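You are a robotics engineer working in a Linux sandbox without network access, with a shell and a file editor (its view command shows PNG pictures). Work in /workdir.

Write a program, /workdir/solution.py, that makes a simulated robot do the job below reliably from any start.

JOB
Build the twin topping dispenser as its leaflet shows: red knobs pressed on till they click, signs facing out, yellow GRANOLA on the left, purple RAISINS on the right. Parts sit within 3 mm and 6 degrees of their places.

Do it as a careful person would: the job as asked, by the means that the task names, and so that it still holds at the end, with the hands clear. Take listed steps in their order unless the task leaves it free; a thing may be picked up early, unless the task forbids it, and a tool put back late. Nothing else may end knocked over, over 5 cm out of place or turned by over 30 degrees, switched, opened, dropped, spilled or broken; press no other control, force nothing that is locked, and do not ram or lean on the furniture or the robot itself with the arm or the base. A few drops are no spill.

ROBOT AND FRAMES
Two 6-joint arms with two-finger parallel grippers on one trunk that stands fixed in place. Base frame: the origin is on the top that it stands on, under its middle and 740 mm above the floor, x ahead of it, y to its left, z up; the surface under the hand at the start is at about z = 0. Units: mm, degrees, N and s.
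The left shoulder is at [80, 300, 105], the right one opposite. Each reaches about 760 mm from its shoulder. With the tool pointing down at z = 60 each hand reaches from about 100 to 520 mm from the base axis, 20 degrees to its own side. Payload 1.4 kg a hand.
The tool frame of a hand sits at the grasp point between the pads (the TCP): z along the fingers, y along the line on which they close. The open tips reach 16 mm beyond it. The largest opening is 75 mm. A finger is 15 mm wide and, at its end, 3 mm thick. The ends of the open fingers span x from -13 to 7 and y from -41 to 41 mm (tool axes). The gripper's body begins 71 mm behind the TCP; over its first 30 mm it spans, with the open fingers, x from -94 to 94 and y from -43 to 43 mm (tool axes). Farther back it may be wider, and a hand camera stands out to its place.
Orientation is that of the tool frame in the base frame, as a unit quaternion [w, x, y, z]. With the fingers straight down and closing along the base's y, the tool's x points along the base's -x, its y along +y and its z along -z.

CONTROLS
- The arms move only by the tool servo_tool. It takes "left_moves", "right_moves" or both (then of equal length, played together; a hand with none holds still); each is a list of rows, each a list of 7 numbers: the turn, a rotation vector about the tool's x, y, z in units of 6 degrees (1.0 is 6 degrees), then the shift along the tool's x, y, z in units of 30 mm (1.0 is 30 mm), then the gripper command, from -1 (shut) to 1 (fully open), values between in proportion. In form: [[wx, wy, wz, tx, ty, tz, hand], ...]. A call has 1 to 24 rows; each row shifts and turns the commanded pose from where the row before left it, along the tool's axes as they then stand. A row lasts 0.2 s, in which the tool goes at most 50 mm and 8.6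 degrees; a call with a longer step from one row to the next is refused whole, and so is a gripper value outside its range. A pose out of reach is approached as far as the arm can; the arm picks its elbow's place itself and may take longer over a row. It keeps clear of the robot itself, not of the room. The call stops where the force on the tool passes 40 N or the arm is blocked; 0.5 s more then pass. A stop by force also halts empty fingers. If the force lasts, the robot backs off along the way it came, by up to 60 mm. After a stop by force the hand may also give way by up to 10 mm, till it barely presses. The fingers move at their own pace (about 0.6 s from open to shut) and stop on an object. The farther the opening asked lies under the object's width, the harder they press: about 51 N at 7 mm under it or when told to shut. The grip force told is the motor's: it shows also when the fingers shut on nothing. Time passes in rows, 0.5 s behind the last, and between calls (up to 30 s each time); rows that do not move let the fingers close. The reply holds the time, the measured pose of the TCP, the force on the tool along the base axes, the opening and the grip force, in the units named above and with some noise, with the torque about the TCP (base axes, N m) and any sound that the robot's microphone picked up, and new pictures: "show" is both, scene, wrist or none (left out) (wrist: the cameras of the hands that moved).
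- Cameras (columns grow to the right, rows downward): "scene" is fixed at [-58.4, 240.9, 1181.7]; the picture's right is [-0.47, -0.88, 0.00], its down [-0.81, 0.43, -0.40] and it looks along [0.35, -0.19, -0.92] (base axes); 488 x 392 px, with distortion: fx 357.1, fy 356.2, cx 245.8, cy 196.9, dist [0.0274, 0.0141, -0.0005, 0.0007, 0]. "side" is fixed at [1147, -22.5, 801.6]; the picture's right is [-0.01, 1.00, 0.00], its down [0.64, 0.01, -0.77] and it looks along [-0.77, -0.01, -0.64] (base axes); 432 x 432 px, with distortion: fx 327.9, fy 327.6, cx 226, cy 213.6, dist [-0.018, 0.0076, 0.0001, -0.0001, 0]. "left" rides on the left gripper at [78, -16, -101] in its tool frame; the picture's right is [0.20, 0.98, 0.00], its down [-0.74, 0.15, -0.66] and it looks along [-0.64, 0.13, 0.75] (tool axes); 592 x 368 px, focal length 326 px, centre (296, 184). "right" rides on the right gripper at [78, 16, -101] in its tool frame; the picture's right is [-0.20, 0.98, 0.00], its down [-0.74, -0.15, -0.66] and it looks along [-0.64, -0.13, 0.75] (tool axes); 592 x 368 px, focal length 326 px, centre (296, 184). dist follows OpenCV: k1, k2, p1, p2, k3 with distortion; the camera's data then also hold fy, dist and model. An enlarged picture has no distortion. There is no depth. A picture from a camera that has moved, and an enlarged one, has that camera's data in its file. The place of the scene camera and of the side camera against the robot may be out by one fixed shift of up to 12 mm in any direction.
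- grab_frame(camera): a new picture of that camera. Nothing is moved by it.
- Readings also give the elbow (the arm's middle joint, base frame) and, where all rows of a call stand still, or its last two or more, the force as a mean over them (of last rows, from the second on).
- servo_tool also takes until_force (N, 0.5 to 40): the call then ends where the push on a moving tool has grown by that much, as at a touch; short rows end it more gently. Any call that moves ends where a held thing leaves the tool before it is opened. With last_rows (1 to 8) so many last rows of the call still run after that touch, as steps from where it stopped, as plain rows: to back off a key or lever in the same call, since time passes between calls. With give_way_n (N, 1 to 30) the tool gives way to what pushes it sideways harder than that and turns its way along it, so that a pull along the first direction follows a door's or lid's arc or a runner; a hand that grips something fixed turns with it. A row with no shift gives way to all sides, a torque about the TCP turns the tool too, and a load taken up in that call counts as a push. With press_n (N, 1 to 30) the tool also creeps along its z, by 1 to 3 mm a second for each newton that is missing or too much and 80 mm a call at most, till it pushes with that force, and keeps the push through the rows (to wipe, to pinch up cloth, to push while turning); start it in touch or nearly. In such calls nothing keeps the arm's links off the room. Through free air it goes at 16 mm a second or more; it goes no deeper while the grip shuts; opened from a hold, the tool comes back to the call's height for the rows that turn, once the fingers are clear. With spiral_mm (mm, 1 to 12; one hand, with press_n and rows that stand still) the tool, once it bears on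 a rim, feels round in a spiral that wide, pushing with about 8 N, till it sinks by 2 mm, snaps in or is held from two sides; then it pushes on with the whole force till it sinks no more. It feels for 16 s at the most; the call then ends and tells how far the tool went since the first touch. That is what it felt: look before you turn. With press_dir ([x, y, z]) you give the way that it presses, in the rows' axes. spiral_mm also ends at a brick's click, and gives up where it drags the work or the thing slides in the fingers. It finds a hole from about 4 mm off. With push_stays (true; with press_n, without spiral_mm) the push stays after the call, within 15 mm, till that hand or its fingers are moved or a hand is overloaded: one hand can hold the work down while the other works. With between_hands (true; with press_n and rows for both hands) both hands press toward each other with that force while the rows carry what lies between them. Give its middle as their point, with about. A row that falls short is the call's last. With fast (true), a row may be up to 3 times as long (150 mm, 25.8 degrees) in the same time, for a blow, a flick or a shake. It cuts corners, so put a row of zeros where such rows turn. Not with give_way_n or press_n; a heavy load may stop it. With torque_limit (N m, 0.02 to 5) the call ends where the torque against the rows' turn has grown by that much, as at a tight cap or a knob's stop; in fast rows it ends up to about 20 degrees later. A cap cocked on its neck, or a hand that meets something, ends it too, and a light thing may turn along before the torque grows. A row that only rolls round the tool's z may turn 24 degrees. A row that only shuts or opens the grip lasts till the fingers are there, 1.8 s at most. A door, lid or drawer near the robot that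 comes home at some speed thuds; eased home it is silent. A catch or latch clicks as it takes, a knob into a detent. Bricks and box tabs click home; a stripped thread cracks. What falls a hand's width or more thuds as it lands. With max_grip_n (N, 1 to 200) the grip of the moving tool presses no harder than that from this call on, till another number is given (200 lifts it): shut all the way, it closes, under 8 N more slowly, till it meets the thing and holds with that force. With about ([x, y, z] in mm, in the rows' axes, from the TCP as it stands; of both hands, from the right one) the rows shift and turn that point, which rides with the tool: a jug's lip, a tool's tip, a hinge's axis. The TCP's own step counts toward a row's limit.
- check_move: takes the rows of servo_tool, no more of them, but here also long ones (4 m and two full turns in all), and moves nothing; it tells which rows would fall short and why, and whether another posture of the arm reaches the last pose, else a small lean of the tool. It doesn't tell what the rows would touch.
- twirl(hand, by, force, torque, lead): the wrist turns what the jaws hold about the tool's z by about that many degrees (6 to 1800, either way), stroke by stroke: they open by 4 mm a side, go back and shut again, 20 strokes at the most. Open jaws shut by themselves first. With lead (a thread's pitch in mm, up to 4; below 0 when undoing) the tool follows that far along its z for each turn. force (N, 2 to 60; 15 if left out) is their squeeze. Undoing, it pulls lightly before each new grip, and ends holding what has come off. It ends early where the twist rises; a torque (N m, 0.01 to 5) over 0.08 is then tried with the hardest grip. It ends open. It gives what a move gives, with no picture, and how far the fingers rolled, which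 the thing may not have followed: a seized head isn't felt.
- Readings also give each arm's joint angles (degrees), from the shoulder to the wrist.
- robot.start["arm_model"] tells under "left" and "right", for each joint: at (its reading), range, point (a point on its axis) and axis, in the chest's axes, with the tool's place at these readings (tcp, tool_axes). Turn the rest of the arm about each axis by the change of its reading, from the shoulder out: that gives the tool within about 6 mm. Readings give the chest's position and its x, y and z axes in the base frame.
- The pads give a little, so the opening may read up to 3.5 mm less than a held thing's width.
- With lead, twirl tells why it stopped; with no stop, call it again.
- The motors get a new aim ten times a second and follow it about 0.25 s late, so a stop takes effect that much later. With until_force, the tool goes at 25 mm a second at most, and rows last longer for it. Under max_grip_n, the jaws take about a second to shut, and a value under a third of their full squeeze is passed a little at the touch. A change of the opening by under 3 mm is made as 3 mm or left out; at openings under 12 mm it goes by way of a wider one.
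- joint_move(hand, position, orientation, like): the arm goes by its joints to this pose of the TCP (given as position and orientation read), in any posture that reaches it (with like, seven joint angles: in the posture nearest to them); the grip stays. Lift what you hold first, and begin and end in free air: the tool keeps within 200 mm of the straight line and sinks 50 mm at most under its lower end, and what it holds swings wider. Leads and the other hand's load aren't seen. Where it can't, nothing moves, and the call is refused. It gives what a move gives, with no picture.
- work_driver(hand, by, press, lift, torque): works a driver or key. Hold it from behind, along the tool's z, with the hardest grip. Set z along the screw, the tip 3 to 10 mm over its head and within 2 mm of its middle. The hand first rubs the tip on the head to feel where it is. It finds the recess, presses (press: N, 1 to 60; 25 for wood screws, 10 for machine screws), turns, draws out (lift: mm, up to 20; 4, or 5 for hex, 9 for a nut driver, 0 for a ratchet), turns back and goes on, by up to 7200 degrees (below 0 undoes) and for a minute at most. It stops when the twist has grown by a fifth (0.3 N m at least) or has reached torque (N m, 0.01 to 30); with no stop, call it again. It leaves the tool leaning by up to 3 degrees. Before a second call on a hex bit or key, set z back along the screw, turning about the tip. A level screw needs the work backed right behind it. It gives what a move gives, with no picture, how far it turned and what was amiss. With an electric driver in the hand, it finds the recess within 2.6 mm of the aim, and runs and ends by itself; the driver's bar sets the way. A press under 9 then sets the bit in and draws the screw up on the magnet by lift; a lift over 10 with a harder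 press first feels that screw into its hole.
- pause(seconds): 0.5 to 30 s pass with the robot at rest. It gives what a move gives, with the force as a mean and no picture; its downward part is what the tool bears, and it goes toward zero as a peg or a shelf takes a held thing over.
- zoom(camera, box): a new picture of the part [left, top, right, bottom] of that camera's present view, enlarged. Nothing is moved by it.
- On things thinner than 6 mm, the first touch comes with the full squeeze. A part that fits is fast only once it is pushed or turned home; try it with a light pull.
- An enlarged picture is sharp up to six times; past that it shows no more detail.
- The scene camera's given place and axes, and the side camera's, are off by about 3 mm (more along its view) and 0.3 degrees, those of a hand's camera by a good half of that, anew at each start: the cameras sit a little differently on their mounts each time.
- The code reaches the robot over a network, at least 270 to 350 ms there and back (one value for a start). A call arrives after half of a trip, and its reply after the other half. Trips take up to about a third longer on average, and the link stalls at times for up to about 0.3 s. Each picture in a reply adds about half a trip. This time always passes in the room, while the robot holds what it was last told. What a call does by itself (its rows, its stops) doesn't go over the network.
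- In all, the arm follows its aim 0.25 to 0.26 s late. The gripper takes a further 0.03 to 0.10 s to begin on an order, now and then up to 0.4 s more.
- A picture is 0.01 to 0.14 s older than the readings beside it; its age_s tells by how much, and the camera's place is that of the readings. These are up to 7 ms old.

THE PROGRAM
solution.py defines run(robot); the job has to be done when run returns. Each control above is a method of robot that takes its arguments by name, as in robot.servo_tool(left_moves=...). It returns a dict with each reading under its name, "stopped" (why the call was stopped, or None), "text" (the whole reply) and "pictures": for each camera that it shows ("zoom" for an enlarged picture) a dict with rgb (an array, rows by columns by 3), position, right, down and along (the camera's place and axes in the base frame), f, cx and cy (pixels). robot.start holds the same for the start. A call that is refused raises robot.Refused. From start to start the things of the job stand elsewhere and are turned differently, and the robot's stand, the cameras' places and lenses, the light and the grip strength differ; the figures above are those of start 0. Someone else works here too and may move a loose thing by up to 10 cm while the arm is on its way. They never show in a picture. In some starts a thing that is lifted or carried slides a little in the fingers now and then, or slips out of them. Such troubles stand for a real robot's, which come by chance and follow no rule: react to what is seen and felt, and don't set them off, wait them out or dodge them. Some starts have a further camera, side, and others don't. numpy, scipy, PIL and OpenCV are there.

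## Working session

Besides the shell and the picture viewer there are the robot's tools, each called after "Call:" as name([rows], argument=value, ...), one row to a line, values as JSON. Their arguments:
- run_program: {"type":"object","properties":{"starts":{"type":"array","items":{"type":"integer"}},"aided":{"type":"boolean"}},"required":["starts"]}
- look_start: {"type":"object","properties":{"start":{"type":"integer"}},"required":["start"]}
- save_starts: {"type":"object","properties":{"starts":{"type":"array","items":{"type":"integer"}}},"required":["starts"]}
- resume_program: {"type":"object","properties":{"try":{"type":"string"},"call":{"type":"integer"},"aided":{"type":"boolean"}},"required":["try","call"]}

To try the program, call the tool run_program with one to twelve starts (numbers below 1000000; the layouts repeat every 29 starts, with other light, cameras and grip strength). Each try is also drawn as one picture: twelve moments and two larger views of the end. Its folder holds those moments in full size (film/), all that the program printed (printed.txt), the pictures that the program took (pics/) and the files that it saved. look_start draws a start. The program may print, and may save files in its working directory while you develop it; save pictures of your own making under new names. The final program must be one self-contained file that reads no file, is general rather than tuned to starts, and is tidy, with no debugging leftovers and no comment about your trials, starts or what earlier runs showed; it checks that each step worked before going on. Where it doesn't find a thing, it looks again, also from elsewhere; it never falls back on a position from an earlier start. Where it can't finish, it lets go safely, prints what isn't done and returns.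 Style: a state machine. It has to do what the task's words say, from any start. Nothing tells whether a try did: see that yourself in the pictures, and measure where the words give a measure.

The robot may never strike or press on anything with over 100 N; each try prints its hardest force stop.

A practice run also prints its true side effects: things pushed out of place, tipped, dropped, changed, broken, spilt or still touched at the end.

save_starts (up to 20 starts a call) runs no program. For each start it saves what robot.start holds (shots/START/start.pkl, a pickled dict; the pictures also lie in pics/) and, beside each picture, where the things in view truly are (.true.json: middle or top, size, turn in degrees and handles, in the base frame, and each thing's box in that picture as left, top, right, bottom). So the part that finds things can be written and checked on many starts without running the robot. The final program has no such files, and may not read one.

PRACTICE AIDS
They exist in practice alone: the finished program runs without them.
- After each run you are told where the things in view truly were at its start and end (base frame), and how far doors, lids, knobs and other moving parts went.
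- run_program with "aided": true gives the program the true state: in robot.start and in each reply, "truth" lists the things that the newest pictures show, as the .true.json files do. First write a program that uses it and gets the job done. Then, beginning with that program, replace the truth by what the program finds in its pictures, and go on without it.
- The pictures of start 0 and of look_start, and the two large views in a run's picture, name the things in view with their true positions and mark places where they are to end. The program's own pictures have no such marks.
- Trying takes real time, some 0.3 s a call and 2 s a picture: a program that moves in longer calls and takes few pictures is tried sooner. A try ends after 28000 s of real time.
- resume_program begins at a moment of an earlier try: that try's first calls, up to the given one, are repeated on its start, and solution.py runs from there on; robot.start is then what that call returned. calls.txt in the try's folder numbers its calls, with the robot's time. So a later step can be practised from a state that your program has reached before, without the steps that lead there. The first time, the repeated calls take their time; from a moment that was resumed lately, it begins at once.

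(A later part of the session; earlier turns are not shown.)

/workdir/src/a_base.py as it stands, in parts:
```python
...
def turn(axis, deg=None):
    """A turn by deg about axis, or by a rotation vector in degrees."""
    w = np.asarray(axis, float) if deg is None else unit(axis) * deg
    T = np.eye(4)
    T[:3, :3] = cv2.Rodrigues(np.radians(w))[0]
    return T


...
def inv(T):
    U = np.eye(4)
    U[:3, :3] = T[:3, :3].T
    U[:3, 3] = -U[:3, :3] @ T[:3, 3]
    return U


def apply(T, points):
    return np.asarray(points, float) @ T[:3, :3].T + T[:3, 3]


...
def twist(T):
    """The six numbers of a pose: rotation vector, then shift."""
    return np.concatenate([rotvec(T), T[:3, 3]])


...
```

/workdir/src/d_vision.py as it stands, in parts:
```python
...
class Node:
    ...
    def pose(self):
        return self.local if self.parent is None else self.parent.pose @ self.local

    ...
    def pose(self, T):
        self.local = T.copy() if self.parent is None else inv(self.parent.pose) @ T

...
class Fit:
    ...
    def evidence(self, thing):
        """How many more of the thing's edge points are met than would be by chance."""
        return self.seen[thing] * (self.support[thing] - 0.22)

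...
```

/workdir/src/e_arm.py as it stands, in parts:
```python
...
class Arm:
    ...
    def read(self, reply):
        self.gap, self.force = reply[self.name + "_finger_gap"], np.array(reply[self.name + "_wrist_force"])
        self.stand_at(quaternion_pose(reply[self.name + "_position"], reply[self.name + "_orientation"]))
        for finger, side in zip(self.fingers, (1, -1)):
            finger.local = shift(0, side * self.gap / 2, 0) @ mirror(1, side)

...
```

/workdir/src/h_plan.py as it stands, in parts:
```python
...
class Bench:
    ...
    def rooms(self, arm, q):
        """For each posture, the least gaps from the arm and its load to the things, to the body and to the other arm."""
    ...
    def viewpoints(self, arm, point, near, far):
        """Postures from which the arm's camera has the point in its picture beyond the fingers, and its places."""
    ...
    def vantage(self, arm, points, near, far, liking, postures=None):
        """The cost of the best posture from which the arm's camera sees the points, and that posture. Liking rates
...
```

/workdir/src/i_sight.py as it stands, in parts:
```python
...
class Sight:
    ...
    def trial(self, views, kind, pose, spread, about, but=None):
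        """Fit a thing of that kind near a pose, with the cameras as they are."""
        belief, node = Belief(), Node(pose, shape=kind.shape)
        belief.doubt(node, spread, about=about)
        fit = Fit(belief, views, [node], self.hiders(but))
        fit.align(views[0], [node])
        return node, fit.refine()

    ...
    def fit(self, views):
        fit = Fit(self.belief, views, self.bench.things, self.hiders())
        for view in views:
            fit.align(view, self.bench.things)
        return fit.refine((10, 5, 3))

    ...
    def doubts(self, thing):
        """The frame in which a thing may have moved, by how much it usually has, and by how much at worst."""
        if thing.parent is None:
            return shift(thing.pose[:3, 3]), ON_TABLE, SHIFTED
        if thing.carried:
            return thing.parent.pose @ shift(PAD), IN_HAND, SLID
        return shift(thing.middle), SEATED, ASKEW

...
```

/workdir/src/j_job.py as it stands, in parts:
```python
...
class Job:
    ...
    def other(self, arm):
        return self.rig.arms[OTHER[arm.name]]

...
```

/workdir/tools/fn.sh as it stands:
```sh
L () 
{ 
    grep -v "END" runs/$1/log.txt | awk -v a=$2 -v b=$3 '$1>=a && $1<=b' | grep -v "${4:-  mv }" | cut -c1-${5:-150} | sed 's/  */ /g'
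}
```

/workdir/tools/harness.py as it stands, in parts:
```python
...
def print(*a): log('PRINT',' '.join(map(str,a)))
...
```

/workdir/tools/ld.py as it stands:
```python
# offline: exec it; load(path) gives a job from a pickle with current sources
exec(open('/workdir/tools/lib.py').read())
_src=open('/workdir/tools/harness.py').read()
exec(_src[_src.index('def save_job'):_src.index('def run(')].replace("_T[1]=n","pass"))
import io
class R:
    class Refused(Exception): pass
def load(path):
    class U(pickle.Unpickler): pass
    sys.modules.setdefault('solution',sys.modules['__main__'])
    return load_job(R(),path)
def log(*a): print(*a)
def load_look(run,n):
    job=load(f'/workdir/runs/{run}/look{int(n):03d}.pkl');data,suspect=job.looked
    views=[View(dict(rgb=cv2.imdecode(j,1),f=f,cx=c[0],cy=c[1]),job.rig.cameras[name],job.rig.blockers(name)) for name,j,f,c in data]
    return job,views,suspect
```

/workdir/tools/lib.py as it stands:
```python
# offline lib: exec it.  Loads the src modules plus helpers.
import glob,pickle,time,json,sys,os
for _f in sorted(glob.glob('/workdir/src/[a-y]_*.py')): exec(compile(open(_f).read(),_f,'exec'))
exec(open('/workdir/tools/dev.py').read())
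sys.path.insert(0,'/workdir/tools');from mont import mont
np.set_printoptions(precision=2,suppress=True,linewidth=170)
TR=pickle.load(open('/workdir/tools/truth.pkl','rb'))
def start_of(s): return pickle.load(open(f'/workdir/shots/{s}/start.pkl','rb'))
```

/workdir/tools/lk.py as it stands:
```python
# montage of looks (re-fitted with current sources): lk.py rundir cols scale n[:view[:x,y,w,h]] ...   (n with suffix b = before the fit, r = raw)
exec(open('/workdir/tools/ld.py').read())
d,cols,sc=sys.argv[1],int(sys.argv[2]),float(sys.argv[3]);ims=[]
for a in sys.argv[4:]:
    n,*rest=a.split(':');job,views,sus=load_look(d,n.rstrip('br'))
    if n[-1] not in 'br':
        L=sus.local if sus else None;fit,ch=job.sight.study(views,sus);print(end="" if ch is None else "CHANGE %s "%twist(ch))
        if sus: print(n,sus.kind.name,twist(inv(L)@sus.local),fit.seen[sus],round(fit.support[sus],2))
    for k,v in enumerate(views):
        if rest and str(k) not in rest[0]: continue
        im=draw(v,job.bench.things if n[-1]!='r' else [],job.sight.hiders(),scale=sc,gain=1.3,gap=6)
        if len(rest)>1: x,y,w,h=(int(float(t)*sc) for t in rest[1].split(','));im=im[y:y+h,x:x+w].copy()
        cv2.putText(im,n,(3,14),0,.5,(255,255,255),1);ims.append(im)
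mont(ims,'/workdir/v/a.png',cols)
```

```bash
cd /workdir; . tools/fn.sh; L 042_start105 1200 1280 | grep " look[0-9]" | cut -c1-170; L 042_start105 1738 1770 | grep " look[0-9]" | cut -c1-170; grep -n "Terr" -B8 -A3 tools/harness.py | cut -c1-260; for f in runs/04*/log.txt runs/03[678]*/log.txt; do grep -B1 "== insert \(rais\|gran\)" $f | grep miss | sed 's/.*tilt/tilt/' | tr '\n' ';' | cut -c1-150; echo " $f w$(grep -c '== withdraw \(rais\|gran\)' $f)"; done
```

```text
1205.1 c775 look150 ri 0.1s d [ 0.3 -0.3 0.1 0.1 0.5 -0.4] *57/0.63 
1212.0 c780 look151 ri 0.1s d [-0.0 0.0 -0.7 -1.9 0.2 0.0] *56/0.82 
1212.0 c783 look152 ri 0.1s d [-0.0 0.0 0.0 -0.0 -0.0 0.0] *56/0.81 
1219.6 c785 look153 ri 0.1s d [-0.0 0.0 -0.2 -0.1 0.5 0.0] *63/0.76 
1226.7 c790 look154 ri 0.1s d [ 2.0 0.1 0.1 -0.0 1.9 1.0] *44/0.85 
1237.3 c794 look155 ri 0.1s d [ 0.0 -0.1 0.1 0.0 -0.0 0.0] *44/0.81 hop 194/0.33 hop 131/0.31
1241.9 c799 look156 ri+si+le 0.2s d [ 1.0 -0.1 -1.8 -0.0 0.1 0.1] *155/0.57 hop 1021/0.36
1248.4 c805 look157 ri+si+le 0.2s d [ 0.2 -0.1 0.3 0.1 0.1 0.0] *139/0.57 hop 1423/0.34
1253.5 c811 look158 ri+si+le 0.2s d [ 0.5 -0.1 0.1 0.0 0.2 -0.0] *137/0.55 hop 1443/0.34
1259.8 c817 look159 ri+si+le 0.7s d [-0.3 -0.2 0.4 -0.1 1.7 0.4] *2968/0.32 sta 128/0.56 whe 131/0.12 kno 60/0.20 hop 651/0.33
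1263.6 c821 look160 ri+si+le 0.7s d [-0.2 0.0 0.4 0.1 1.5 0.4] *2965/0.32 sta 128/0.54 whe 131/0.12 kno 60/0.23 hop 676/0.34
1269.2 c827 look161 ri+si+le 0.2s d [-0.1 0.0 -0.1 -0.0 -0.1 -0.0] *154/0.62 kno 42/0.26 hop 1482/0.32
1274.4 c833 look162 ri+si+le 0.2s d [ 0.4 -0.0 -0.1 0.0 0.2 -0.0] *156/0.58 kno 42/0.34 hop 1496/0.33
1277.3 c837 look163 ri+si+le 0.2s d [ 0.0 -0.0 -0.0 0.0 0.0 0.0] *155/0.58 hop 1515/0.34
1738.8 c1291 look248 ri 0.1s d [ 0.1 0.0 0.1 -0.1 0.1 0.0] *44/0.73 
1758.3 c1296 look249 ri 0.1s d [-0.0 -0.0 0.0 0.1 -0.0 -0.1] *44/0.80 
1763.2 c1301 look250 ri+si+le 0.2s d [-0.7 0.3 1.2 -0.0 -0.4 0.1] *151/0.56 hop 150/0.33 hop 999/0.30
1769.0 c1307 look251 ri+si+le 0.2s d [-0.6 0.0 0.1 -0.0 -0.2 -0.0] *145/0.69 hop 223/0.34 hop 1445/0.34
64-def true_of(thing,back=4,within=40):
65-    for ts in _truth[::-1][:back]:
66-        c=[t for t in ts if TRUE_KIND.get(t['name'])==thing.kind.name and norm(t['centre']-thing.middle)<within]
67-        if c: return min(c,key=lambda t:norm(t['centre']-thing.middle))
68-def true_rel(job,thing):
69-    b=job.bench.base_of(thing.kind,job.station) or job.bench.stand;t,B=true_of(thing),true_of(b,20)
70-    if not t or not B: return 'T?'
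71-    R=job.bench.stand.pose[:3,:3];d=((t['centre']-np.array(B['centre']))-(thing.middle-b.middle))@R
72:    return 'Terr %s tilt %s/%s yaw %.0f/%.0f'%(d.round(1),t['tilt'],B['tilt'],wrap(t['yaw']-yaw_of(thing.pose),90),wrap(B['yaw']-yaw_of(b.pose),90))
73-def true_seat(job,thing):
74-    t,S=true_of(thing),true_of(job.bench.stand,20)
75-    if not t or not S: return 'TRUE ?'
tilt 5/0 yaw 0/-1;tilt 4/1 yaw 0/-1;
 runs/040_start62/log.txt w0
tilt 4/1 yaw 0/0;tilt 5/0 yaw -1/0;
 runs/040_start65/log.txt w0
 runs/040_start67/log.txt w0
tilt 3/0 yaw -1/-0;tilt 3/0 yaw -1/-0;tilt 3/0 yaw -1/-0;
 runs/040_start72/log.txt w1
tilt 5/0 yaw 1/-0;tilt 4/0 yaw 0/0;tilt 4/0 yaw 0/0;
 runs/040_start74/log.txt w1
tilt 4/0 yaw 0/-0;tilt 4/0 yaw 0/-0;
 runs/040_start77/log.txt w0
tilt 4/0 yaw 0/0;tilt 4/0 yaw 0/0;tilt 5/0 yaw 1/1;tilt 4/0 yaw 0/0;
 runs/040_start81/log.txt w2
tilt 4/0 yaw 0/0;tilt 4/0 yaw 0/-0;tilt 4/0 yaw 1/1;
 runs/040_start86/log.txt w1
tilt 5/0 yaw -1/0;tilt 3/0 yaw -1/-0;tilt 4/0 yaw -1/0;
 runs/041_start61/log.txt w1
tilt 4/0 yaw 0/0;tilt 4/0 yaw -1/0;tilt 4/0 yaw -0/-0;tilt 4/0 yaw -0/0;tilt 5/0 yaw -0/0;
 runs/041_start64/log.txt w3
tilt 4/0 yaw 0/0;tilt 5/0 yaw -1/-0;
 runs/041_start71/log.txt w0
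tilt 5/0 yaw -0/-0;tilt 5/0 yaw 0/0;tilt 5/0 yaw -0/-0;
 runs/041_start75/log.txt w1
tilt 3/0 yaw -0/0;tilt 4/0 yaw -0/0;tilt 4/0 yaw -0/0;
 runs/041_start80/log.txt w1
tilt 4/0 yaw -0/-0;tilt 4/0 yaw 0/0;
 runs/041_start94/log.txt w0
tilt 4/0 yaw 1/0;tilt 4/0 yaw 0/0;
 runs/041_start96/log.txt w0
tilt 4/0 yaw -0/-0;tilt 4/0 yaw -1/0;tilt 5/0 yaw -0/-0;
 runs/041_start97/log.txt w1
tilt 4/0 yaw -0/-0;tilt 4/0 yaw -0/-0;
 runs/042_start100/log.txt w0
tilt 4/0 yaw -0/0;tilt 4/0 yaw 0/0;
 runs/042_start101/log.txt w0
tilt 4/0 yaw 0/-0;tilt 3/1 yaw -1/1;
 runs/042_start102/log.txt w0
tilt 3/0 yaw 0/0;tilt 6/0 yaw 0/0;
 runs/042_start103/log.txt w0
tilt 4/0 yaw -1/-1;tilt 3/0 yaw 0/-0;
 runs/042_start104/log.txt w0
tilt 4/0 yaw -1/0;tilt 4/0 yaw 3/0;tilt 2/0 yaw 3/0;tilt 2/1 yaw 4/0;tilt 2/1 yaw 4/-1;tilt 2/1 yaw 5/-0;tilt 0/1 yaw 4/-0;tilt 1/1 yaw 3/-0;tilt 2/1 
 runs/042_start105/log.txt w20
tilt 6/1 yaw -1/1;tilt 4/0 yaw -1/0;
 runs/042_start106/log.txt w0
tilt 4/0 yaw -0/0;tilt 4/0 yaw -0/-0;tilt 4/0 yaw -1/0;
 runs/042_start107/log.txt w1
tilt 4/0 yaw -0/-0;tilt 2/0 yaw 0/0;
 runs/036_start32/log.txt w0
tilt 4/0 yaw -0/-0;tilt 4/0 yaw 0/-0;
 runs/036_start34/log.txt w0
tilt 4/0 yaw -0/0;tilt 4/0 yaw 0/0;tilt 5/0 yaw 0/0;
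 runs/036_start35/log.txt w1
tilt 5/0 yaw -0/-0;tilt 4/1 yaw 0/0;
 runs/036_start37/log.txt w0
 runs/036_start43/log.txt w0
tilt 4/0 yaw 0/-0;tilt 4/0 yaw -0/0;
 runs/036_start44/log.txt w0
tilt 4/0 yaw -1/0;tilt 4/0 yaw -1/-1;
 runs/036_start51/log.txt w0
tilt 4/0 yaw -0/-0;tilt 3/0 yaw -0/-0;tilt 3/0 yaw -1/-0;
 runs/036_start88/log.txt w1
tilt 3/0 yaw -1/0;
 runs/037_start39/log.txt w0
tilt 5/0 yaw 1/0;tilt 4/0 yaw 0/0;
 runs/037_start40/log.txt w0
tilt 4/0 yaw 0/0;tilt 4/0 yaw 0/0;
 runs/037_start42/log.txt w0
tilt 4/0 yaw 0/-0;tilt 6/0 yaw -2/-1;tilt 7/0 yaw 1/0;
 runs/037_start45/log.txt w1
tilt 4/0 yaw -0/0;tilt 5/0 yaw 0/0;tilt 5/0 yaw -0/-0;
 runs/037_start47/log.txt w1
tilt 4/0 yaw 0/0;tilt 4/0 yaw 0/-1;
 runs/037_start48/log.txt w0
tilt 3/0 yaw 0/-0;tilt 4/0 yaw 1/-0;tilt 4/0 yaw 1/-1;tilt 5/0 yaw -1/-0;
 runs/037_start50/log.txt w2
 runs/037_start60/log.txt w0
tilt 4/1 yaw -0/-0;tilt 4/0 yaw 1/-0;
 runs/038_start30/log.txt w0
tilt 4/0 yaw 1/-0;tilt 4/0 yaw -1/0;
 runs/038_start31/log.txt w0
 runs/038_start52/log.txt w0
tilt 4/1 yaw 0/0;tilt 6/0 yaw 1/0;tilt 5/0 yaw 2/0;
 runs/038_start53/log.txt w1
tilt 4/0 yaw -1/1;tilt 4/1 yaw -0/-0;tilt 4/1 yaw -0/0;
 runs/038_start55/log.txt w1
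tilt 4/0 yaw 0/0;tilt 4/0 yaw 0/-0;
 runs/038_start56/log.txt w0
 runs/038_start57/log.txt w0
tilt 4/0 yaw -1/0;tilt 4/0 yaw -0/-0;tilt 4/0 yaw -2/0;
 runs/038_start68/log.txt w1
```

```bash
cd /workdir; cat > /tmp/s1.py <<'E'
exec(open('/workdir/tools/ld.py').read())
np.set_printoptions(precision=1,suppress=True,linewidth=200)
for n in (154,155,156,157,158,161,162,163,200,251):
    job,views,t=load_look('042_start105',n)
    if t.kind.name!='raisins': continue
    s=job.sight; fit=s.fit(views); about,_,worst=s.doubts(t)
    print(n,'fit %.0f'%fit.evidence(t),end=' ')
    for a in (0,4,-4):
        node,tr=s.trial(views,t.kind,t.pose@turn(Z,a),worst,about,t)
        print('| %d: %.0f'%(a,tr.evidence(node)),twist(inv(t.pose)@node.pose),end=' ')
    print()
E
python /tmp/s1.py; python tools/lk.py 042_start105 3 1 158r
```

```text
154 fit 28 | 0: 38 [ 0.3  0.1  0.   0.   0.3 -0. ] | 4: 39 [ 0.5  0.3  2.5 -0.1 -0.1  0. ] | -4: 26 [ 0.  -0.3 -2.7  0.   0.5 -0.1] 
155 fit 26 | 0: 36 [ 0.2 -0.   0.1 -0.  -0.1  0. ] | 4: 34 [ 0.1  0.2  2.6  0.1 -0.3  0. ] | -4: 25 [-0.7 -0.4 -2.8 -0.1  0.1 -0. ] 
156 fit 54 | 0: 53 [-1.6  0.1 -1.9 -0.2 -1.   0.1] | 4: 57 [-3.2 -0.8  4.4  0.2 -2.5  0. ] | -4: 35 [ 3.9 -0.3 -4.  -0.1  0.5  0.1] 
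157 fit 49 | 0: 49 [ 0.3 -0.   0.1  0.   0.   0. ] | 4: 49 [ 0.3 -0.   0.2  0.   0.   0. ] | -4: 33 [-0.8  0.5 -3.   0.2 -1.4 -0.1] 
158 fit 45 | 0: 56 [ 0.7  0.  -0.  -0.   0.1 -0.1] | 4: 56 [-2.4 -0.8  4.8  0.3 -2.2 -0.2] | -4: 33 [ 5.4 -0.2 -4.7 -0.2  1.6  0.1] 
161 fit 62 | 0: 61 [-0.   0.  -0.1 -0.  -0.   0. ] | 4: 57 [-2.5 -0.1  4.8  0.2 -2.   0. ] | -4: 36 [ 4.6 -0.1 -4.  -0.1  1.5  0. ] 
162 fit 56 | 0: 56 [ 0.6 -0.  -0.2 -0.   0.  -0. ] | 4: 59 [-2.7 -0.1  4.9  0.3 -2.2  0.1] | -4: 46 [-1.8 -0.3 -3.2 -0.2 -0.  -0. ] 
163 fit 56 | 0: 55 [ 0.2  0.  -0.1 -0.  -0.   0. ] | 4: 60 [-2.6 -0.3  5.3  0.3 -2.1  0.1] | -4: 34 [ 2.6 -0.2 -3.3 -0.   1.4 -0. ] 
200 fit 32 | 0: 34 [-1.1 -0.1  0.9 -0.2 -0.6  0. ] | 4: 35 [-0.2  0.1  3.6 -0.1 -0.7  0.1] | -4: 23 [-1.2 -0.5 -2.1 -0.3 -0.6  0.1] 
251 fit 67 | 0: 68 [-0.3 -0.   0.1  0.  -0.   0. ] | 4: 58 [ 0.7 -0.1  1.5  0.2  0.7  0. ] | -4: 68 [-0.2  0.   0.  -0.  -0.   0. ] 
```

View /workdir/v/a.png

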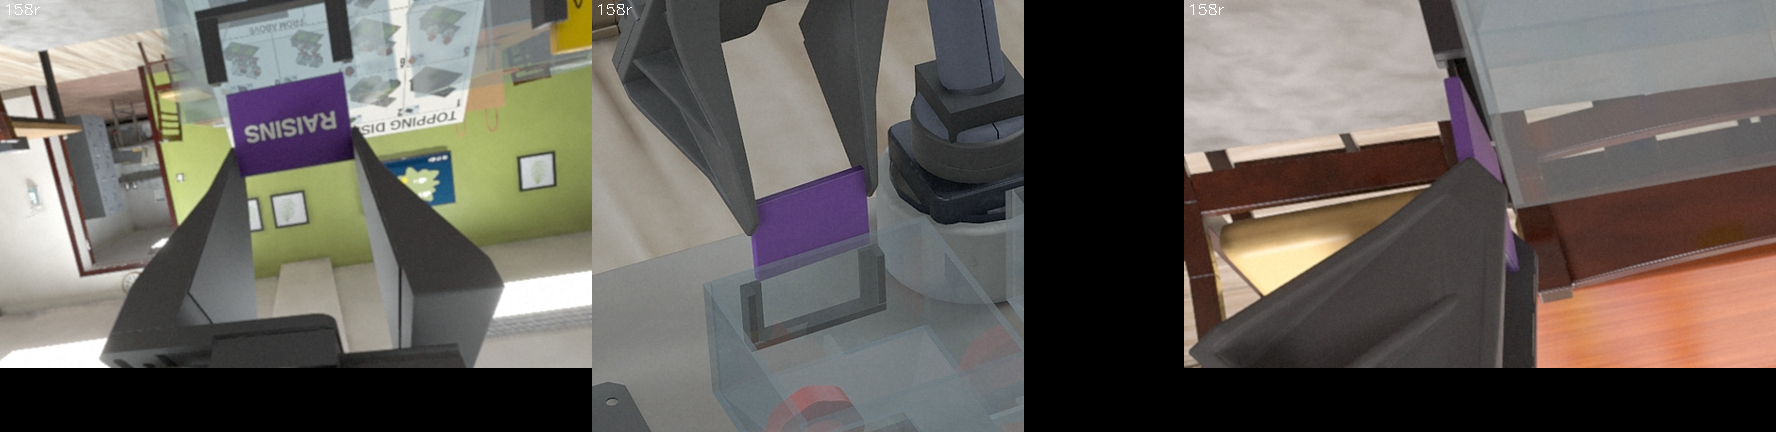

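```bash
cd /workdir; cat src/h_plan.py | sed -n 1,400p
```

```text
# ---------------------------------------------------------------- room, routes and holds

ROOMY, BERTH = 45.0, 14.0
CLUTTER_HEIGHT = 170.0
STAND_OFF = 28.0
LIFT = np.array(downward((20, 10, 5)), float)
VIA_POSTURES = np.array([(-10, 85, 60), (-15, 68, 55), (-25, 55, 45), (10, 55, 55), (-45, 92, 75)], float)


def ball_gaps(balls, others):
    """For each ball, the gap to the nearest of the other balls."""
    a, b = balls[..., :3], others[..., :3]
    square = (a ** 2).sum(-1)[..., None] - 2 * a @ np.swapaxes(b, -1, -2) + (b ** 2).sum(-1)[..., None, :]
    return (np.sqrt(np.maximum(square, 0)) - others[..., None, :, 3]).min(-1) - balls[..., 3]


def thing_gaps(balls, things):
    """For each ball, the gap to the nearest of the things, up to ROOMY."""
    rows = balls.reshape(-1, 4)
    gap, size = np.full(len(rows), ROOMY), (rows[:, :3] ** 2).sum(1)
    for thing in things:
        middle = thing.middle
        near = np.flatnonzero(size - 2 * rows[:, :3] @ middle + middle @ middle < (thing.shape.radius + ROOMY + rows[:, 3]) ** 2)
        if len(near):
            distance = thing.shape.distance(apply(inv(thing.pose), rows[near, :3]))
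            gap[near] = np.minimum(gap[near], distance - rows[near, 3])
    return gap.reshape(balls.shape[:-1])


def skin_balls(shape):
    return np.c_[shape.skin, np.zeros(len(shape.skin))]


def backward(tools, out=Z):
    """The direction in which an open hand comes away from a hold."""
    return unit(out - tools[..., :3, 2])


def lifted(q, via, share):
    """Postures with the shoulder, elbow and wrist bent by a share toward those of a via."""
    return q + share * np.isin(range(6), (1, 2, 3)) * (np.r_[0, via, 0, 0] - q)


def spare(width, letting_go=False):
    """The opening with which a hand comes to or leaves a thing of this width."""
    return np.clip(width + (9 if letting_go else 18), NARROWEST, WIDEST)


class Chart:
    """Where the scene camera has seen bare table, and where something unknown of up to CLUTTER_HEIGHT."""

    LOW, CELL, SIZE = np.array([-400.0, -1200.0]), 4.0, (400, 600)
    UNSEEN, BARE, TAKEN = range(3)

    def __init__(self, camera):
        self.camera, self.cells = camera, np.full(self.SIZE, self.UNSEEN, np.uint8)
        self.measure()

    def measure(self):
        taken = np.uint8(self.cells == self.TAKEN)
        bulky = cv2.morphologyEx(taken, cv2.MORPH_OPEN, cv2.getStructuringElement(cv2.MORPH_ELLIPSE, (11, 11)))
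        self.distances = {name: self.CELL * cv2.distanceTransform(np.uint8(free), cv2.DIST_L2, 3).clip(0, 999)
                          for name, free in dict(taken=taken == 0, bulky=bulky == 0, doubtful=self.cells == self.BARE).items()}

    def update(self, view, things):
        """What the robot hides in this view stays as it was."""
        own = np.zeros(view.sight.shape, np.uint8)
        for thing in things:
            outline = view.project(apply(thing.pose, thing.shape.hull))[0]
            cv2.fillConvexPoly(own, cv2.convexHull(outline.round().astype(np.int32)), 1)
        own, robot = cv2.dilate(own, np.ones((13, 13))), cv2.dilate(np.uint8(view.sight < 9999), np.ones((21, 21)))
        known = robot | own
        levels = cv2.GaussianBlur(view.levels(), (0, 0), 1.0)
        slope = np.hypot(cv2.Sobel(levels, -1, 1, 0), cv2.Sobel(levels, -1, 0, 1)).max(2) / 8
        marks, _ = ndimage.label((slope > max(2.2, 7 * view.grain())) & (known == 0))
        busy = cv2.dilate(np.uint8((np.bincount(marks.ravel()) > 25)[marks] & (marks > 0)), np.ones((7, 7)))
        areas, _ = ndimage.label((busy | known) == 0)
        rim = cv2.dilate(own, np.ones((5, 5))) > own
        touching = np.bincount(areas[rim], minlength=areas.max() + 1) > 20
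        blobs, _ = ndimage.label(~(touching[areas] & (areas > 0)) & (known == 0))
        hugging = np.bincount(blobs[rim], minlength=blobs.max() + 1)
        free = (np.bincount(blobs.ravel()) < 300 + 14 * hugging)[blobs] | (blobs == 0)
        seen = np.uint8(np.where(robot, self.UNSEEN, np.where(free, self.BARE, self.TAKEN)))
        grid = np.dstack([np.moveaxis(np.indices(self.SIZE), 0, -1) * self.CELL + self.LOW, np.zeros(self.SIZE)])
        cells = cv2.remap(seen, np.float32(view.project(grid)[0]), None, cv2.INTER_NEAREST, borderValue=self.TAKEN)
        self.cells = np.where(cells == self.UNSEEN, self.cells, cells)
        self.measure()

    def gaps(self, balls, what="taken"):
        """For each ball, how far it is at least from unknown things, from the bulky ones alone, or from all that is
        doubtful, unseen table included."""
        eye = self.camera.pose[:3, 3]
        scale = eye[2] / np.maximum(eye[2] - balls[..., 2], 100)
        shadow = eye[:2] + (balls[..., :2] - eye[:2]) * scale[..., None]
        i, j = np.moveaxis(np.clip((shadow - self.LOW) / self.CELL + 0.5, 0, np.subtract(self.SIZE, 1)).astype(int), -1, 0)
        aside = self.distances[what][i, j] / scale
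        if what != "doubtful":
            aside = np.maximum(aside, 130 - np.hypot(balls[..., 0] - 60, np.abs(balls[..., 1]) - 300))
        return np.maximum(aside, balls[..., 2] - CLUTTER_HEIGHT) - balls[..., 3]


class Bench:
    """What stands on the table, and how much room that leaves to the arms."""

    def __init__(self, rig):
        self.rig, self.kinds, self.things = rig, make_kinds(), []
        self.random, self.daring = np.random.default_rng(0), 0.0
        self.taboo, self.chart, self.lost, self.busy = [], Chart(rig.cameras["scene"]), [], np.zeros((0, 3))

    def all(self, name):
        return [t for t in self.things if t.kind.name == name]

    @property
    def stand(self):
        return self.all("stand")[0]

    def body_gaps(self, arm, balls):
        """For each posture, the gap between the arm and the rest of the robot, leaving out the other arm."""
        hand, links = balls[..., :-LINK_COUNT:2, :], balls[..., -LINK_COUNT:, :]
        keep_out = np.vstack([MAST, PLATES + (0, 0, 0, 4), COLUMNS + (0, 0, 0, BERTH - self.daring)])
        return np.min([ball_gaps(hand, keep_out).min(-1),
                       ball_gaps(hand, links[..., :len(LINK_BALLS[1]), :]).min(-1) + 3 + self.daring / 2,
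                       ball_gaps(links, MAST).min(-1) + 10], axis=0)

    def rooms(self, arm, q):
        """For each posture, the least gaps from the arm and its load to the things, to the body and to the other arm."""
        balls = arm.balls(q, arm.opening if arm.load is None else arm.gap)
        other = self.rig.arms[OTHER[arm.name]]
        if arm.load is not None:
            balls = np.concatenate([carry(arm.frames(q)[..., 6, :, :] @ arm.load.local, skin_balls(arm.load.shape)), balls], -2)
        return np.stack([self.table_gaps(arm, balls), self.body_gaps(arm, balls),
                         ball_gaps(balls[..., ::2, :], other.balls(other.q, other.gap)[::2]).min(-1) - 15], -1)

    def room(self, arm, q):
        return self.rooms(arm, q).min(-1)

    def table_gaps(self, arm, balls):
        """For each posture, the gap between an arm's balls and the table with all that stands on it."""
        gaps = np.minimum(thing_gaps(balls, [t for t in self.things if t is not arm.load]), balls[..., 2] - balls[..., 3])
        return np.minimum(gaps, np.maximum(self.chart.gaps(balls) + 15, 12)).min(-1)

    def shortfall(self, arm, corners, ends, margin):
        """By how much a way misses the margin, which may shrink toward the ends to the room that is there."""
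        q = np.vstack([corners[0], paced(arm, corners, 20)])
        if leeway(q).min() < min(leeway(q[[0, -1]]).min(), 2) - 0.5:
            return np.inf
        way = np.cumsum(np.r_[0, np.linalg.norm(np.diff(arm.reading_at(q)[:, :3, 3], axis=0), axis=1)])[:, None]
        need = np.minimum(np.minimum(ends[0] + margin / 200 * way, ends[1] + margin / 200 * (way[-1] - way)) - 2, margin)
        return (need - self.rooms(arm, q)).max()

    def escape(self, arm, start, swing):
        """Grow a tree of small steps out of a tight spot till the way up, and outward by swing degrees, is free."""
        nodes, parents, needs, tried = [start], [0], [np.minimum(self.rooms(arm, start[None])[0] - 1.5, 14)], np.zeros(1)
        for _ in range(40):
            q = np.array(nodes)
            above = lifted(q, VIA_POSTURES[2], 1)
            above[:, 0] = np.clip(above[:, 0] + swing * SIDE[arm.name], -140, 140)
            worth = np.linalg.norm(q - above, axis=1) - 2 * np.min(needs, axis=1) + 6 * tried + self.random.normal(0, 2, len(q))
            chosen = np.argsort(worth)[:8]
            k = chosen[0]
            if self.shortfall(arm, [q[k], above[k]], (needs[k] + 2, ROOMY), 14) <= 0:
                corners = [above[k]]
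                while k:
                    corners.append(q[k])
                    k = parents[k]
                return corners[::-1]
            tried[chosen] += 1
            source = np.repeat(chosen, 10)
            step = self.random.normal(0, (1.6, 1.6, 2, 3.5, 3.5, 5), (len(source), 6)) + 2 * unit(above - q)[source]
            rooms = self.rooms(arm, q[source] + np.multiply.outer((0.5, 1), step))
            good = np.flatnonzero((rooms > np.array(needs)[source]).all((0, 2)) & (leeway(q[source] + step) > 1.5))
            nodes += list(q[source[good]] + step[good])
            parents += list(source[good])
            needs += [np.clip(rooms[1, i] - 5, needs[source[i]], 14) for i in good]
            tried = np.pad(tried, (0, len(good)))
        return [start]

    def arch(self, arm, start, goal, margin):
        """The corners of the shortest and, with a load, lowest way over the via postures that keeps the margin, or None."""
        ends, shares = self.rooms(arm, np.array([start, goal])), (0, 0.15, 0.3, 0.6, 1)
        routes = [[start, goal]]
        for via, a, b in itertools.product(VIA_POSTURES, shares, shares):
            routes += [[start, *(lifted(q, via, share) for q, share in ((start, a), (goal, b)) if share), goal]] * bool(a + b)
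        routes.sort(key=lambda corners: np.linalg.norm(np.diff(corners, axis=0), axis=1).sum()
                    + 0.3 * arm.reading_at(np.array(corners))[:, 2, 3].max() * (arm.load is not None))
        return next((corners[1:] for corners in routes if self.shortfall(arm, corners, ends, margin) <= 0), None)

    def route(self, arm, goal):
        """Corners in joint space that lead the arm to the goal with room to spare, climbing no higher than it must."""
        corners = self.arch(arm, arm.goal, goal, 26)
        if corners:
            return corners
        for swing in (0, 40):
            ways = [[q, *self.escape(arm, q, swing)] for q in (arm.goal, goal)]
            for share, margin in ((0, 22), (0.2, 22), (0.45, 22), (1, 11)):
                up, down = ([*way[:-1], way[-2] + share * (way[-1] - way[-2])] for way in ways)
                corners = self.arch(arm, up[-1], down[-1], margin)
                if corners:
                    return up[1:] + corners + down[-2::-1]
        raise Setback(f"the {arm.name} arm finds no free way")

    def viewpoints(self, arm, point, near, far):
        """Postures from which the arm's camera has the point in its picture beyond the fingers, and its places."""
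        q = self.random.uniform((-120, -60, 30, -20, -75, -110), (120, 75, 160, 88, 75, 110), (12000, 6))
        cameras = arm.frames(q)[:, 6] @ arm.camera.local
        eyes = cameras[:, :3, 3].copy()
        along, distance = unit(point - eyes), np.linalg.norm(point - eyes, axis=1)
        right = unit(cross(cameras[:, :3, 1], along))
        cameras[:, :3, :3] = np.stack([right, cross(along, right), along], -1)
        aims = np.array([turn(X, -15) @ turn(Y, a) for a in (-22, -11, 0, 11, 22)])
        q = arm.solve(cameras @ aims[np.arange(len(q)) % len(aims)] @ inv(arm.camera.local))
        good = (leeway(q) > 6) & (distance > near) & (distance < far) & (along[:, 2] < -0.05) & (eyes[:, 2] > 70)
        return q[good], eyes[good]

    def exposure(self, eye, points, balls, but):
        """How many of the points neither the things nor the balls keep from an eye."""
        points = points[~shadowed(eye, points, balls)]
        return (~obscured(eye, points, [t for t in self.things if t is not but])).sum()

    def vantage(self, arm, points, near, far, liking, postures=None):
        """The cost of the best posture from which the arm's camera sees the points, and that posture. Liking rates
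        the lines of sight; the other arm is to be left room for its postures."""
        other, point = self.rig.arms[OTHER[arm.name]], points.mean(0)
        busy = other.balls(np.array([other.goal] if postures is None else postures), other.gap)
        q, eyes = self.viewpoints(arm, point, near, far)
        frame, eye = point + 40 * np.vstack([np.eye(3), -np.eye(3)]), arm.camera.pose[:3, 3]
        covered = any(f.shape.hides(apply(inv(f.pose), eye), apply(inv(f.pose), frame)).any() for f in arm.fingers)
        if postures is not None and self.rig.sees(arm.name, frame) > 0.9 and not covered:
            q, eyes = np.vstack([q, arm.goal]), np.vstack([eyes, eye])
        way = np.linalg.norm(q - arm.goal, axis=1)
        cost = np.linalg.norm(eyes - point, axis=1) / far - liking(unit(eyes - point)) + np.minimum(way / 40, 0.6) + way / 400 \
            + np.maximum(150 - SIDE[arm.name] * eyes[:, 1], 0) / 200 * (postures is not None)
        screens = [t for t in self.things if t is not other.load and norm(t.middle - point) > 20]
        index = np.argsort(cost + 2 * obscured(point, eyes, screens))[:500]
        index = index[ball_gaps(arm.balls(q[index], arm.gap)[:, ::3], busy.reshape(-1, 4)[::3]).min(1, initial=999) > 75][:200]
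        index = index[self.room(arm, q[index]) > 30][:60]
        blockers = np.vstack([busy[-1], FURNITURE])
        costs = [cost[k] - 4 * self.exposure(eyes[k], points, blockers, other.load) / len(points) for k in index]
        return (min(costs), q[index[np.argmin(costs)]]) if costs else (np.inf, arm.goal)

    def base_of(self, kind, station):
        return next((base for base in self.all(kind.base) if base.station == station is not None), None)

    def seat(self, kind, station):
        """Where a part belongs, following the part that it sits on."""
        place, base = self.stand.pose @ shift(STATIONS[station], 0, 0), self.base_of(kind, station)
        if base is None:
            return place @ kind.seat
        own = base.kind.twin(base.pose, place @ base.kind.seat) @ inv(base.kind.seat)
        step = (apply(own, kind.seat[:3, 3]) - apply(place, kind.seat[:3, 3])) * ((0.5, 0.5, 1) if kind.name == "cover" else 1)
        yaw = 0 if base.kind.name == "wheel" else yaw_of(inv(place) @ own)
        at = apply(place, kind.seat[:3, 3]) + step
        seat = place @ turn(Z, yaw) @ kind.seat
        return moved(seat, at - seat[:3, 3])

    @contextlib.contextmanager
    def supposing(self, thing, station):
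        """For a while, take a part to be in its seat."""
        local, thing.pose = thing.local, self.seat(thing.kind, station)
        try:
            yield
        finally:
            thing.local = local

    def free_spots(self, thing, count=7):
        """Spots on the table, far apart, with room for the thing and a hand."""
        grid = np.array([(x, y, 25, 0) for x in range(100, 561, 20) for y in range(-640, 641, 20)], float)
        others = [t for t in self.things if t is not thing]
        size = 0.8 * thing.shape.radius + norm(thing.shape.middle[:2])
        gap = np.min([thing_gaps(grid + (0, 0, 0, size), others), ball_gaps(grid, FURNITURE) - size - 25,
                      self.chart.gaps(grid, "doubtful") - size - 10], axis=0)
        spots = []
        worth = np.where(gap > min(12, gap.max() - 1), gap, -999)
        worth -= np.maximum(200 - np.linalg.norm(grid[:, None, :2] - self.busy[:, :2], axis=2).min(1, initial=999), 0)
        while len(spots) < count and worth.max() > -500:
            middle = 1 if len(spots) < 4 else 0.1
            spots.append(grid[np.argmax(worth - middle * 0.25 * np.abs(grid[:, 1]) - 0.1 * np.abs(grid[:, 0] - 300)), :2])
            worth[np.linalg.norm(grid[:, :2] - spots[-1], axis=1) < 90] = -999
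        return spots


class Site:
    """A place where a thing may be taken or left. For each arm and hold it tells the cost, and the twin pose of the
    thing and the way that suit best."""

    def __init__(self, bench, thing, holds, pose=None, station=None, ways=None):
        kind = thing.kind
        self.bench, self.thing, self.station = bench, thing, station
        self.others = [t for t in bench.things if t is not thing]
        self.own_ways = ways is None and station is not None
        self.pose = pose if station is None else bench.seat(kind, station) @ (kind.lean if self.own_ways else np.eye(4))
        self.ways = ways = kind.ways if self.own_ways else LIFT if ways is None else ways
        if station is not None:
            ways = ways @ bench.stand.pose[:3, :3].T
        self.out = unit(ways[0, -3] - ways[0, -2])
        self.lenience = 3.0 * (np.arange(len(holds)) == 0) * thing.carried
        poses, widths, costs = (np.array(c) for c in zip(*holds))
        twin, way, hold = np.indices((len(kind.symmetry), len(ways), len(holds))).reshape(3, -1)
        tools = self.pose @ kind.symmetry[twin] @ poses[hold]
        self.shoving = plan_push(bench, thing, station, 17).cost if self.own_ways and kind.name == "pan" else 0
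        extra = 0.5 * costs[hold] + np.array([self.way_cost(w) for w in ways])[way]
        total = np.array([self.rate(arm, tools, widths[hold], ways[way], hold, extra) for arm in bench.rig.arms.values()])
        total = total.reshape(2, -1, len(holds))
        self.cost, best = total.min(1), total.argmin(1)
        self.twin, self.way = kind.symmetry[best // len(ways)], best % len(ways)

    def way_cost(self, way):
        """A high release costs a little and a short one a push; the load has to pass the loose things and start in free air."""
        if not self.own_ways:
            return 0.0
        balls = carry(np.array([moved(self.pose, o) for o in np.linspace(way[0], way[1], 5)]), skin_balls(self.thing.shape))
        loose = [t for t in self.others if t.parent is None and t is not self.bench.stand]
        gap = min(thing_gaps(balls, loose).min(), thing_gaps(balls[0], self.others).min() + 4,
                  ball_gaps(balls, FURNITURE).min())
        push = 4 + min(self.shoving, 60) if norm(way[-1, :2]) > 8 else 0
        return 0.08 * way[-1, 2] + push + (max(15 - gap, 0) / 8) ** 2 if gap > 4 else np.inf

    def rate(self, arm, tools, widths, ways, holds, extra):
        bench, held = self.bench, moved(tools, ways[:, -1])
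        index = np.flatnonzero((tools[:, 2, 2] < 0.3) & np.isfinite(extra))
        index = index[leeway(arm.solve(held[index])) > 2]
        away, offsets = backward(tools[index], self.out), ways[index]
        stops = [moved(held[index], d * away) for d in (0, 12, STAND_OFF)] \
            + [moved(tools[index], offset) for offset in (offsets[:, 0], offsets[:, :2].mean(1), offsets[:, 1], offsets[:, -1])]
        q = arm.solve(np.stack(stops, 1))
        least = leeway(q).min(1)
        sight = apply(inv(arm.mount), (self.pose[:3, 3] - tools[index, :3, 3])[:, None] @ tools[index, :3, :3])[:, 0]
        cost = extra[index] + (np.maximum(16 - least, 0) / 9) ** 2 + (q[:, 0, 5] / 130) ** 2 + (q[:, 0, 4] / 110) ** 2 \
            + 2 * ramp(np.abs(sight[:, 1]) / sight[:, 2].clip(1), 0.4, 0.8) ** 2
        if self.own_ways and self.thing.kind.name == "knob":
            led = q[:, 0] + arm.bend(q[:, 0], self.pose[:3, 3]) @ bench.stand.pose[:3, :3] @ (26 * THRUST)
            cost += (np.maximum(np.maximum(led - HIGH, LOW - led).max(1), 0) / 7) ** 2 \
                + 5 * ramp(-bench.body_gaps(arm, arm.balls(led, 0.0)), -15, 20)
        for failed in (posture for who, posture in bench.taboo if who is arm):
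            cost += 6 * np.exp(-((q - failed) ** 2).sum(-1).min(1) / 15 ** 2)
        opening = np.where(np.arange(len(stops)) < 3, spare(widths[index], self.station is not None)[:, None],
                           np.where(widths[index] > 0, widths[index], NARROWEST)[:, None])
        keep = least > 2
        for part in (slice(0, 1), slice(1, None)):
            if part.start:
                keep &= best_few(np.where(keep, cost, np.inf), holds[index], 6)
            index, q, cost, opening = index[keep], q[keep], cost[keep], opening[keep]
            balls = arm.balls(q[:, part], opening[:, part])
            slack = np.minimum(balls[..., 3], 12) / 2
            gap = (thing_gaps(balls, self.others) - slack).min((1, 2), initial=99)
            gap = np.minimum(gap, bench.body_gaps(arm, balls).min(1) - 3)
            floor = (balls[..., 2] - balls[..., 3] - slack).min((1, 2), initial=99)
            own = balls[:, :3 - part.start, :-LINK_COUNT]
            local = apply(inv(self.pose), own[..., :3] - ways[index, -1, None, None])
            fits = (self.thing.shape.distance(local) - own[..., 3]).min((1, 2), initial=99) > 0.7
            cost += 0.7 * (np.maximum(8 - gap, 0) / 5) ** 2
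            for what, most, start in (("taken", 3, -8), ("bulky", 9, 0)):
                cost += most * ramp(-bench.chart.gaps(balls, what).min((1, 2), initial=99), start, 30)
            lenience = self.lenience[holds[index]]
            keep = (gap + lenience > 0.5) & (floor + lenience > -0.5) & (fits | (lenience > 0))
        total = np.full(len(tools), np.inf)
        total[index[keep]] = cost[keep]
        return total


def best_few(cost, groups, count):
    """Which costs are among the lowest few of their group."""
    order = np.lexsort((cost, groups))
    rank = np.arange(len(order)) - np.searchsorted(groups[order], groups[order])
    return (rank < count)[np.argsort(order)]


class Move:
    """One arm takes a thing with one hold at one site and leaves it at another."""

    def __init__(self, cost, source, target, side, number, holds):
        self.cost, self.thing, self.target = cost, target.thing, target
        self.arm = list(target.bench.rig.arms.values())[side]
        self.hold, self.width = holds[number][:2]
        self.twin = target.twin[side, number]
        self.way = target.ways[target.way[side, number]]
        if target.own_ways:
            self.twin = self.thing.kind.lean @ self.twin
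        if source is not None:
            self.hold, self.twin = source.twin[side, number] @ self.hold, self.twin @ inv(source.twin[side, number])


RELAY_COST = 4.0


def plan_push(bench, thing, station, short):
    """The move in which a hand pushes a pan home."""
    holds, start = thing.kind.pushes, -short - 6
    way = np.array([(0, start, 20), (0, start, 0), (0, start / 2, 0), (0, 0, 0)])
    site = Site(bench, thing, holds, station=station, ways=way[None])
    return Move(site.cost.min(), None, site, *np.unravel_index(site.cost.argmin(), site.cost.shape), holds)


def attitudes_down():
    return np.array([around @ turn(Y, 180 - lean) @ roll for lean in range(5, 78, 12)
                     for around in turns(Z, 18) for roll in turns(Z, 12)])
```

```bash
cd /workdir; . tools/fn.sh; L 042_start106 133 262 | grep "LETTER\|== \|look" | cut -c1-150 | tail -22; echo; L 042_start102 360 392 | cut -c1-200 | tail; L 042_start102 845 863 | cut -c1-200 | tail -5;  L 042_start100 900 918 | cut -c1-200 | tail -5; sed -n '205,211p;540,541p' runs/042_start102/calls.txt | cut -c1-300; grep -n "moves.pkl\|_moves" tools/harness.py | cut -c1-220
```

```text
 260.3 c117 == choose cpu 33
 260.3 c117 == read_signs cpu 33
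 260.3 c118 look12 le 0.0s d [0.0 0.0 0.0 0.0 0.0 0.0] *0/0.00 
 260.3 c120 look13 le+ri+sc 0.2s d [ 0.0 0.0 -0.1 0.0 -0.3 -0.1] *126/0.53 sta 116/0.68
 260.3 c120 LETTER (np.float64(-1.0), None) yaw -87 true -86.0
 260.3 c120 == choose cpu 33
 260.3 c120 == read_signs cpu 33
 260.3 c121 look14 le 0.0s d [0.0 0.0 0.0 0.0 0.0 0.0] *0/0.00 
 260.3 c123 look15 le+ri+sc 0.2s d [-0.0 0.0 -0.0 0.0 -0.0 -0.0] *127/0.58 sta 116/0.69
 260.3 c123 LETTER (np.float64(-1.0), None) yaw -87 true -86.0
 260.3 c123 == choose cpu 33
 260.3 c123 == read_signs cpu 33
 260.3 c124 look16 le 0.0s d [ 0.0 0.0 0.0 0.0 -0.0 0.0] *0/0.00 
 260.3 c126 look17 le+ri+sc 0.2s d [-0.0 0.0 -0.0 -0.0 0.0 -0.0] *127/0.61 sta 116/0.69
 260.3 c126 LETTER (np.float64(-1.0), None) yaw -87 true -86.0
 260.3 c126 == choose cpu 34
 260.3 c126 == read_signs cpu 34
 260.3 c127 look18 le 0.0s d [0.0 0.0 0.0 0.0 0.0 0.0] *0/0.00 
 260.3 c129 look19 le+ri+sc 0.2s d [-0.0 0.0 0.0 -0.0 0.0 -0.0] *127/0.62 sta 116/0.69
 260.3 c129 LETTER (np.float64(-1.0), None) yaw -87 true -86.0
 260.3 c129 == choose cpu 34
 260.3 c131 == approach pan right st 1 cost 8.5 w 2 [-120.0 -25.0 18.0] [ 0.0 -17.0 1.5] cpu 41

 379.8 c204 look41 le+sc+si 0.1s d [-0.0 0.0 -0.7 0.7 0.4 -0.0] *221/0.48 hop 415/0.15
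 384.7 c206 look42 le 0.1s d [ 0.0 0.0 0.1 0.0 -0.1 0.0] *120/0.57 hop 71/0.21
 384.7 c206 == grasp chute left st 1 cost 1.9 w 57 [ 0.0 0.0 62.0] [ 0.0 0.0 16.0] cpu 37
 386.6 c207 TEXT left hand out of reach, approached as far as the arm can: row 2 (row 2: the arm would meet the robot's body; short by 3.0 mm and 0.0 
 386.6 c207 PRINT grasp: the move stopped: out of reach
 386.6 c207 == recover chute left st 1 cost 1.9 w 57 [ 0.0 0.0 62.0] [ 0.0 0.0 16.0] cpu 37
 388.8 c209 TEXT left hand out of reach, approached as far as the arm can: row 1 (row 1: the arm would meet the robot's body; short by 6.0 mm and 1.0 
 388.8 c209 PRINT back_off: the move stopped: out of reach
 391.0 c211 TEXT left hand out of reach, approached as far as the arm can: row 1 (row 1: the arm would meet the robot's body; short by 6.0 mm and 1.0 
 391.0 c211 PRINT back_off: the move stopped: out of reach
 860.7 c540 look105 ri 0.2s d [-0.0 -0.0 0.8 -0.0 -0.3 -0.0] *51/0.68 lea 29/0.29 sta 139/0.47
 860.7 c540 == grasp knob right st 1 relay cost 4.3 w 41 [ 0.0 0.0 20.0] [0.0 0.0 0.0] cpu 83
 862.6 c541 TEXT right hand out of reach, approached as far as the arm can: row 2 (row 2: the arm would meet the robot's body; short by 4.0 mm and 0.0
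 862.6 c541 PRINT grasp: the move stopped: out of reach
 862.6 c541 == recover knob right st 1 relay cost 4.3 w 41 [ 0.0 0.0 20.0] [0.0 0.0 0.0] cpu 83
 915.1 c550 look104 le 0.1s d [ 0.0 0.0 -0.3 0.0 0.0 -0.0] *56/0.68 sta 121/0.49
 915.1 c550 == grasp knob left st 1 cost 0.6 w 41 [ 0.0 -32.0 0.0] [ 0.0 -4.0 0.0] cpu 89
 917.1 c551 TEXT left hand out of reach, approached as far as the arm can: row 2 (row 2: the arm would meet the robot's body; short by 3.0 mm and 0.0 
 917.1 c551 PRINT grasp: the move stopped: out of reach
 917.1 c551 == recover knob left st 1 cost 0.6 w 41 [ 0.0 -32.0 0.0] [ 0.0 -4.0 0.0] cpu 89
205 384.7 s servo_tool
206 385.1 s grab_frame
207 386.6 s servo_tool
208 387.7 s servo_tool
209 388.8 s servo_tool
210 389.9 s servo_tool
211 391.0 s servo_tool
540 861.0 s grab_frame
541 862.6 s servo_tool
24:            if h+'_moves' in k: _last[h]=len(k[h+'_moves'])
29:_moves=[];_play=Rig.play
32:    for a,p in paths.items(): _moves.append((a.name,len(p),q0[a],a.goal,a.q,inverse(inv(a.shoulder)@a.aim),a.heading,a.trim,_lag(a),a.stray(),a.load is not None,_job[0].state.__name__ if _job[0] else ''))
204:    pickle.dump(_moves,open('moves.pkl','wb'));save_job(job,'job_end.pkl');report(job)
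```

```bash
cd /workdir; . tools/fn.sh; L 042_start106 133 261 | grep "LETTER\|== \|look" | cut -c1-150 | head -40 | tail -26; cat > /tmp/s2.py <<'E'
exec(open('/workdir/tools/ld.py').read())
np.set_printoptions(precision=1,suppress=True,linewidth=200)
job=load('/workdir/runs/042_start106/job117.pkl');b=job.bench
sign=next(t for t in b.things if t.unread)
face = apply(sign.pose, np.array([(x, y, z) for x in (-18, 0, 18) for y in (-3, 3) for z in (16, 30)], float))
for arm in job.arms:
    q,e=b.viewpoints(arm,face.mean(0),130,360)
    o=job.other(arm)
    print(arm.name,arm.goal,arm.hand.pose[:3,3],len(q),(b.rooms(arm,q[:300])>30).sum(0) if len(q) else 0, b.vantage(arm,face,130,360,lambda lines: 8 * np.minimum(np.abs(lines @ sign.pose[:3, 1]), 0.65)))
E
python /tmp/s2.py
```

```text
 172.6 c74 == choose cpu 22
 172.6 c74 == search cpu 22
 186.6 c77 == choose cpu 23
 186.6 c77 == search cpu 23
 190.1 c79 == choose cpu 24
 190.1 c79 == search cpu 24
 195.7 c81 == choose cpu 24
 195.7 c81 == search cpu 24
 204.5 c84 == choose cpu 25
 204.5 c84 == search cpu 25
 207.2 c86 == choose cpu 26
 207.2 c86 == search cpu 26
 210.7 c88 == choose cpu 26
 210.7 c88 == search cpu 26
 213.7 c90 == choose cpu 27
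 213.7 c90 == search cpu 27
 216.6 c92 == choose cpu 27
 216.6 c92 == search cpu 27
 216.6 c93 == choose cpu 28
 216.6 c93 == search cpu 28
 220.7 c95 == choose cpu 28
 220.7 c95 == search cpu 28
 232.1 c98 == choose cpu 29
 232.1 c98 == search cpu 29
 237.0 c100 == choose cpu 30
 237.0 c100 == search cpu 30
left [ 63.6 -29.7 111.4  81.1  16.4 105.5] [ 77.1 501.4 218.8] 59 [ 0 59 59] (inf, array([ 63.6, -29.7, 111.4,  81.1,  16.4, 105.5]))
right [-70.2   1.5 130.1  33.7  68.1  88.4] [ 321.1 -493.9  153.5] 718 [  0 284 300] (inf, array([-70.2,   1.5, 130.1,  33.7,  68.1,  88.4]))
```

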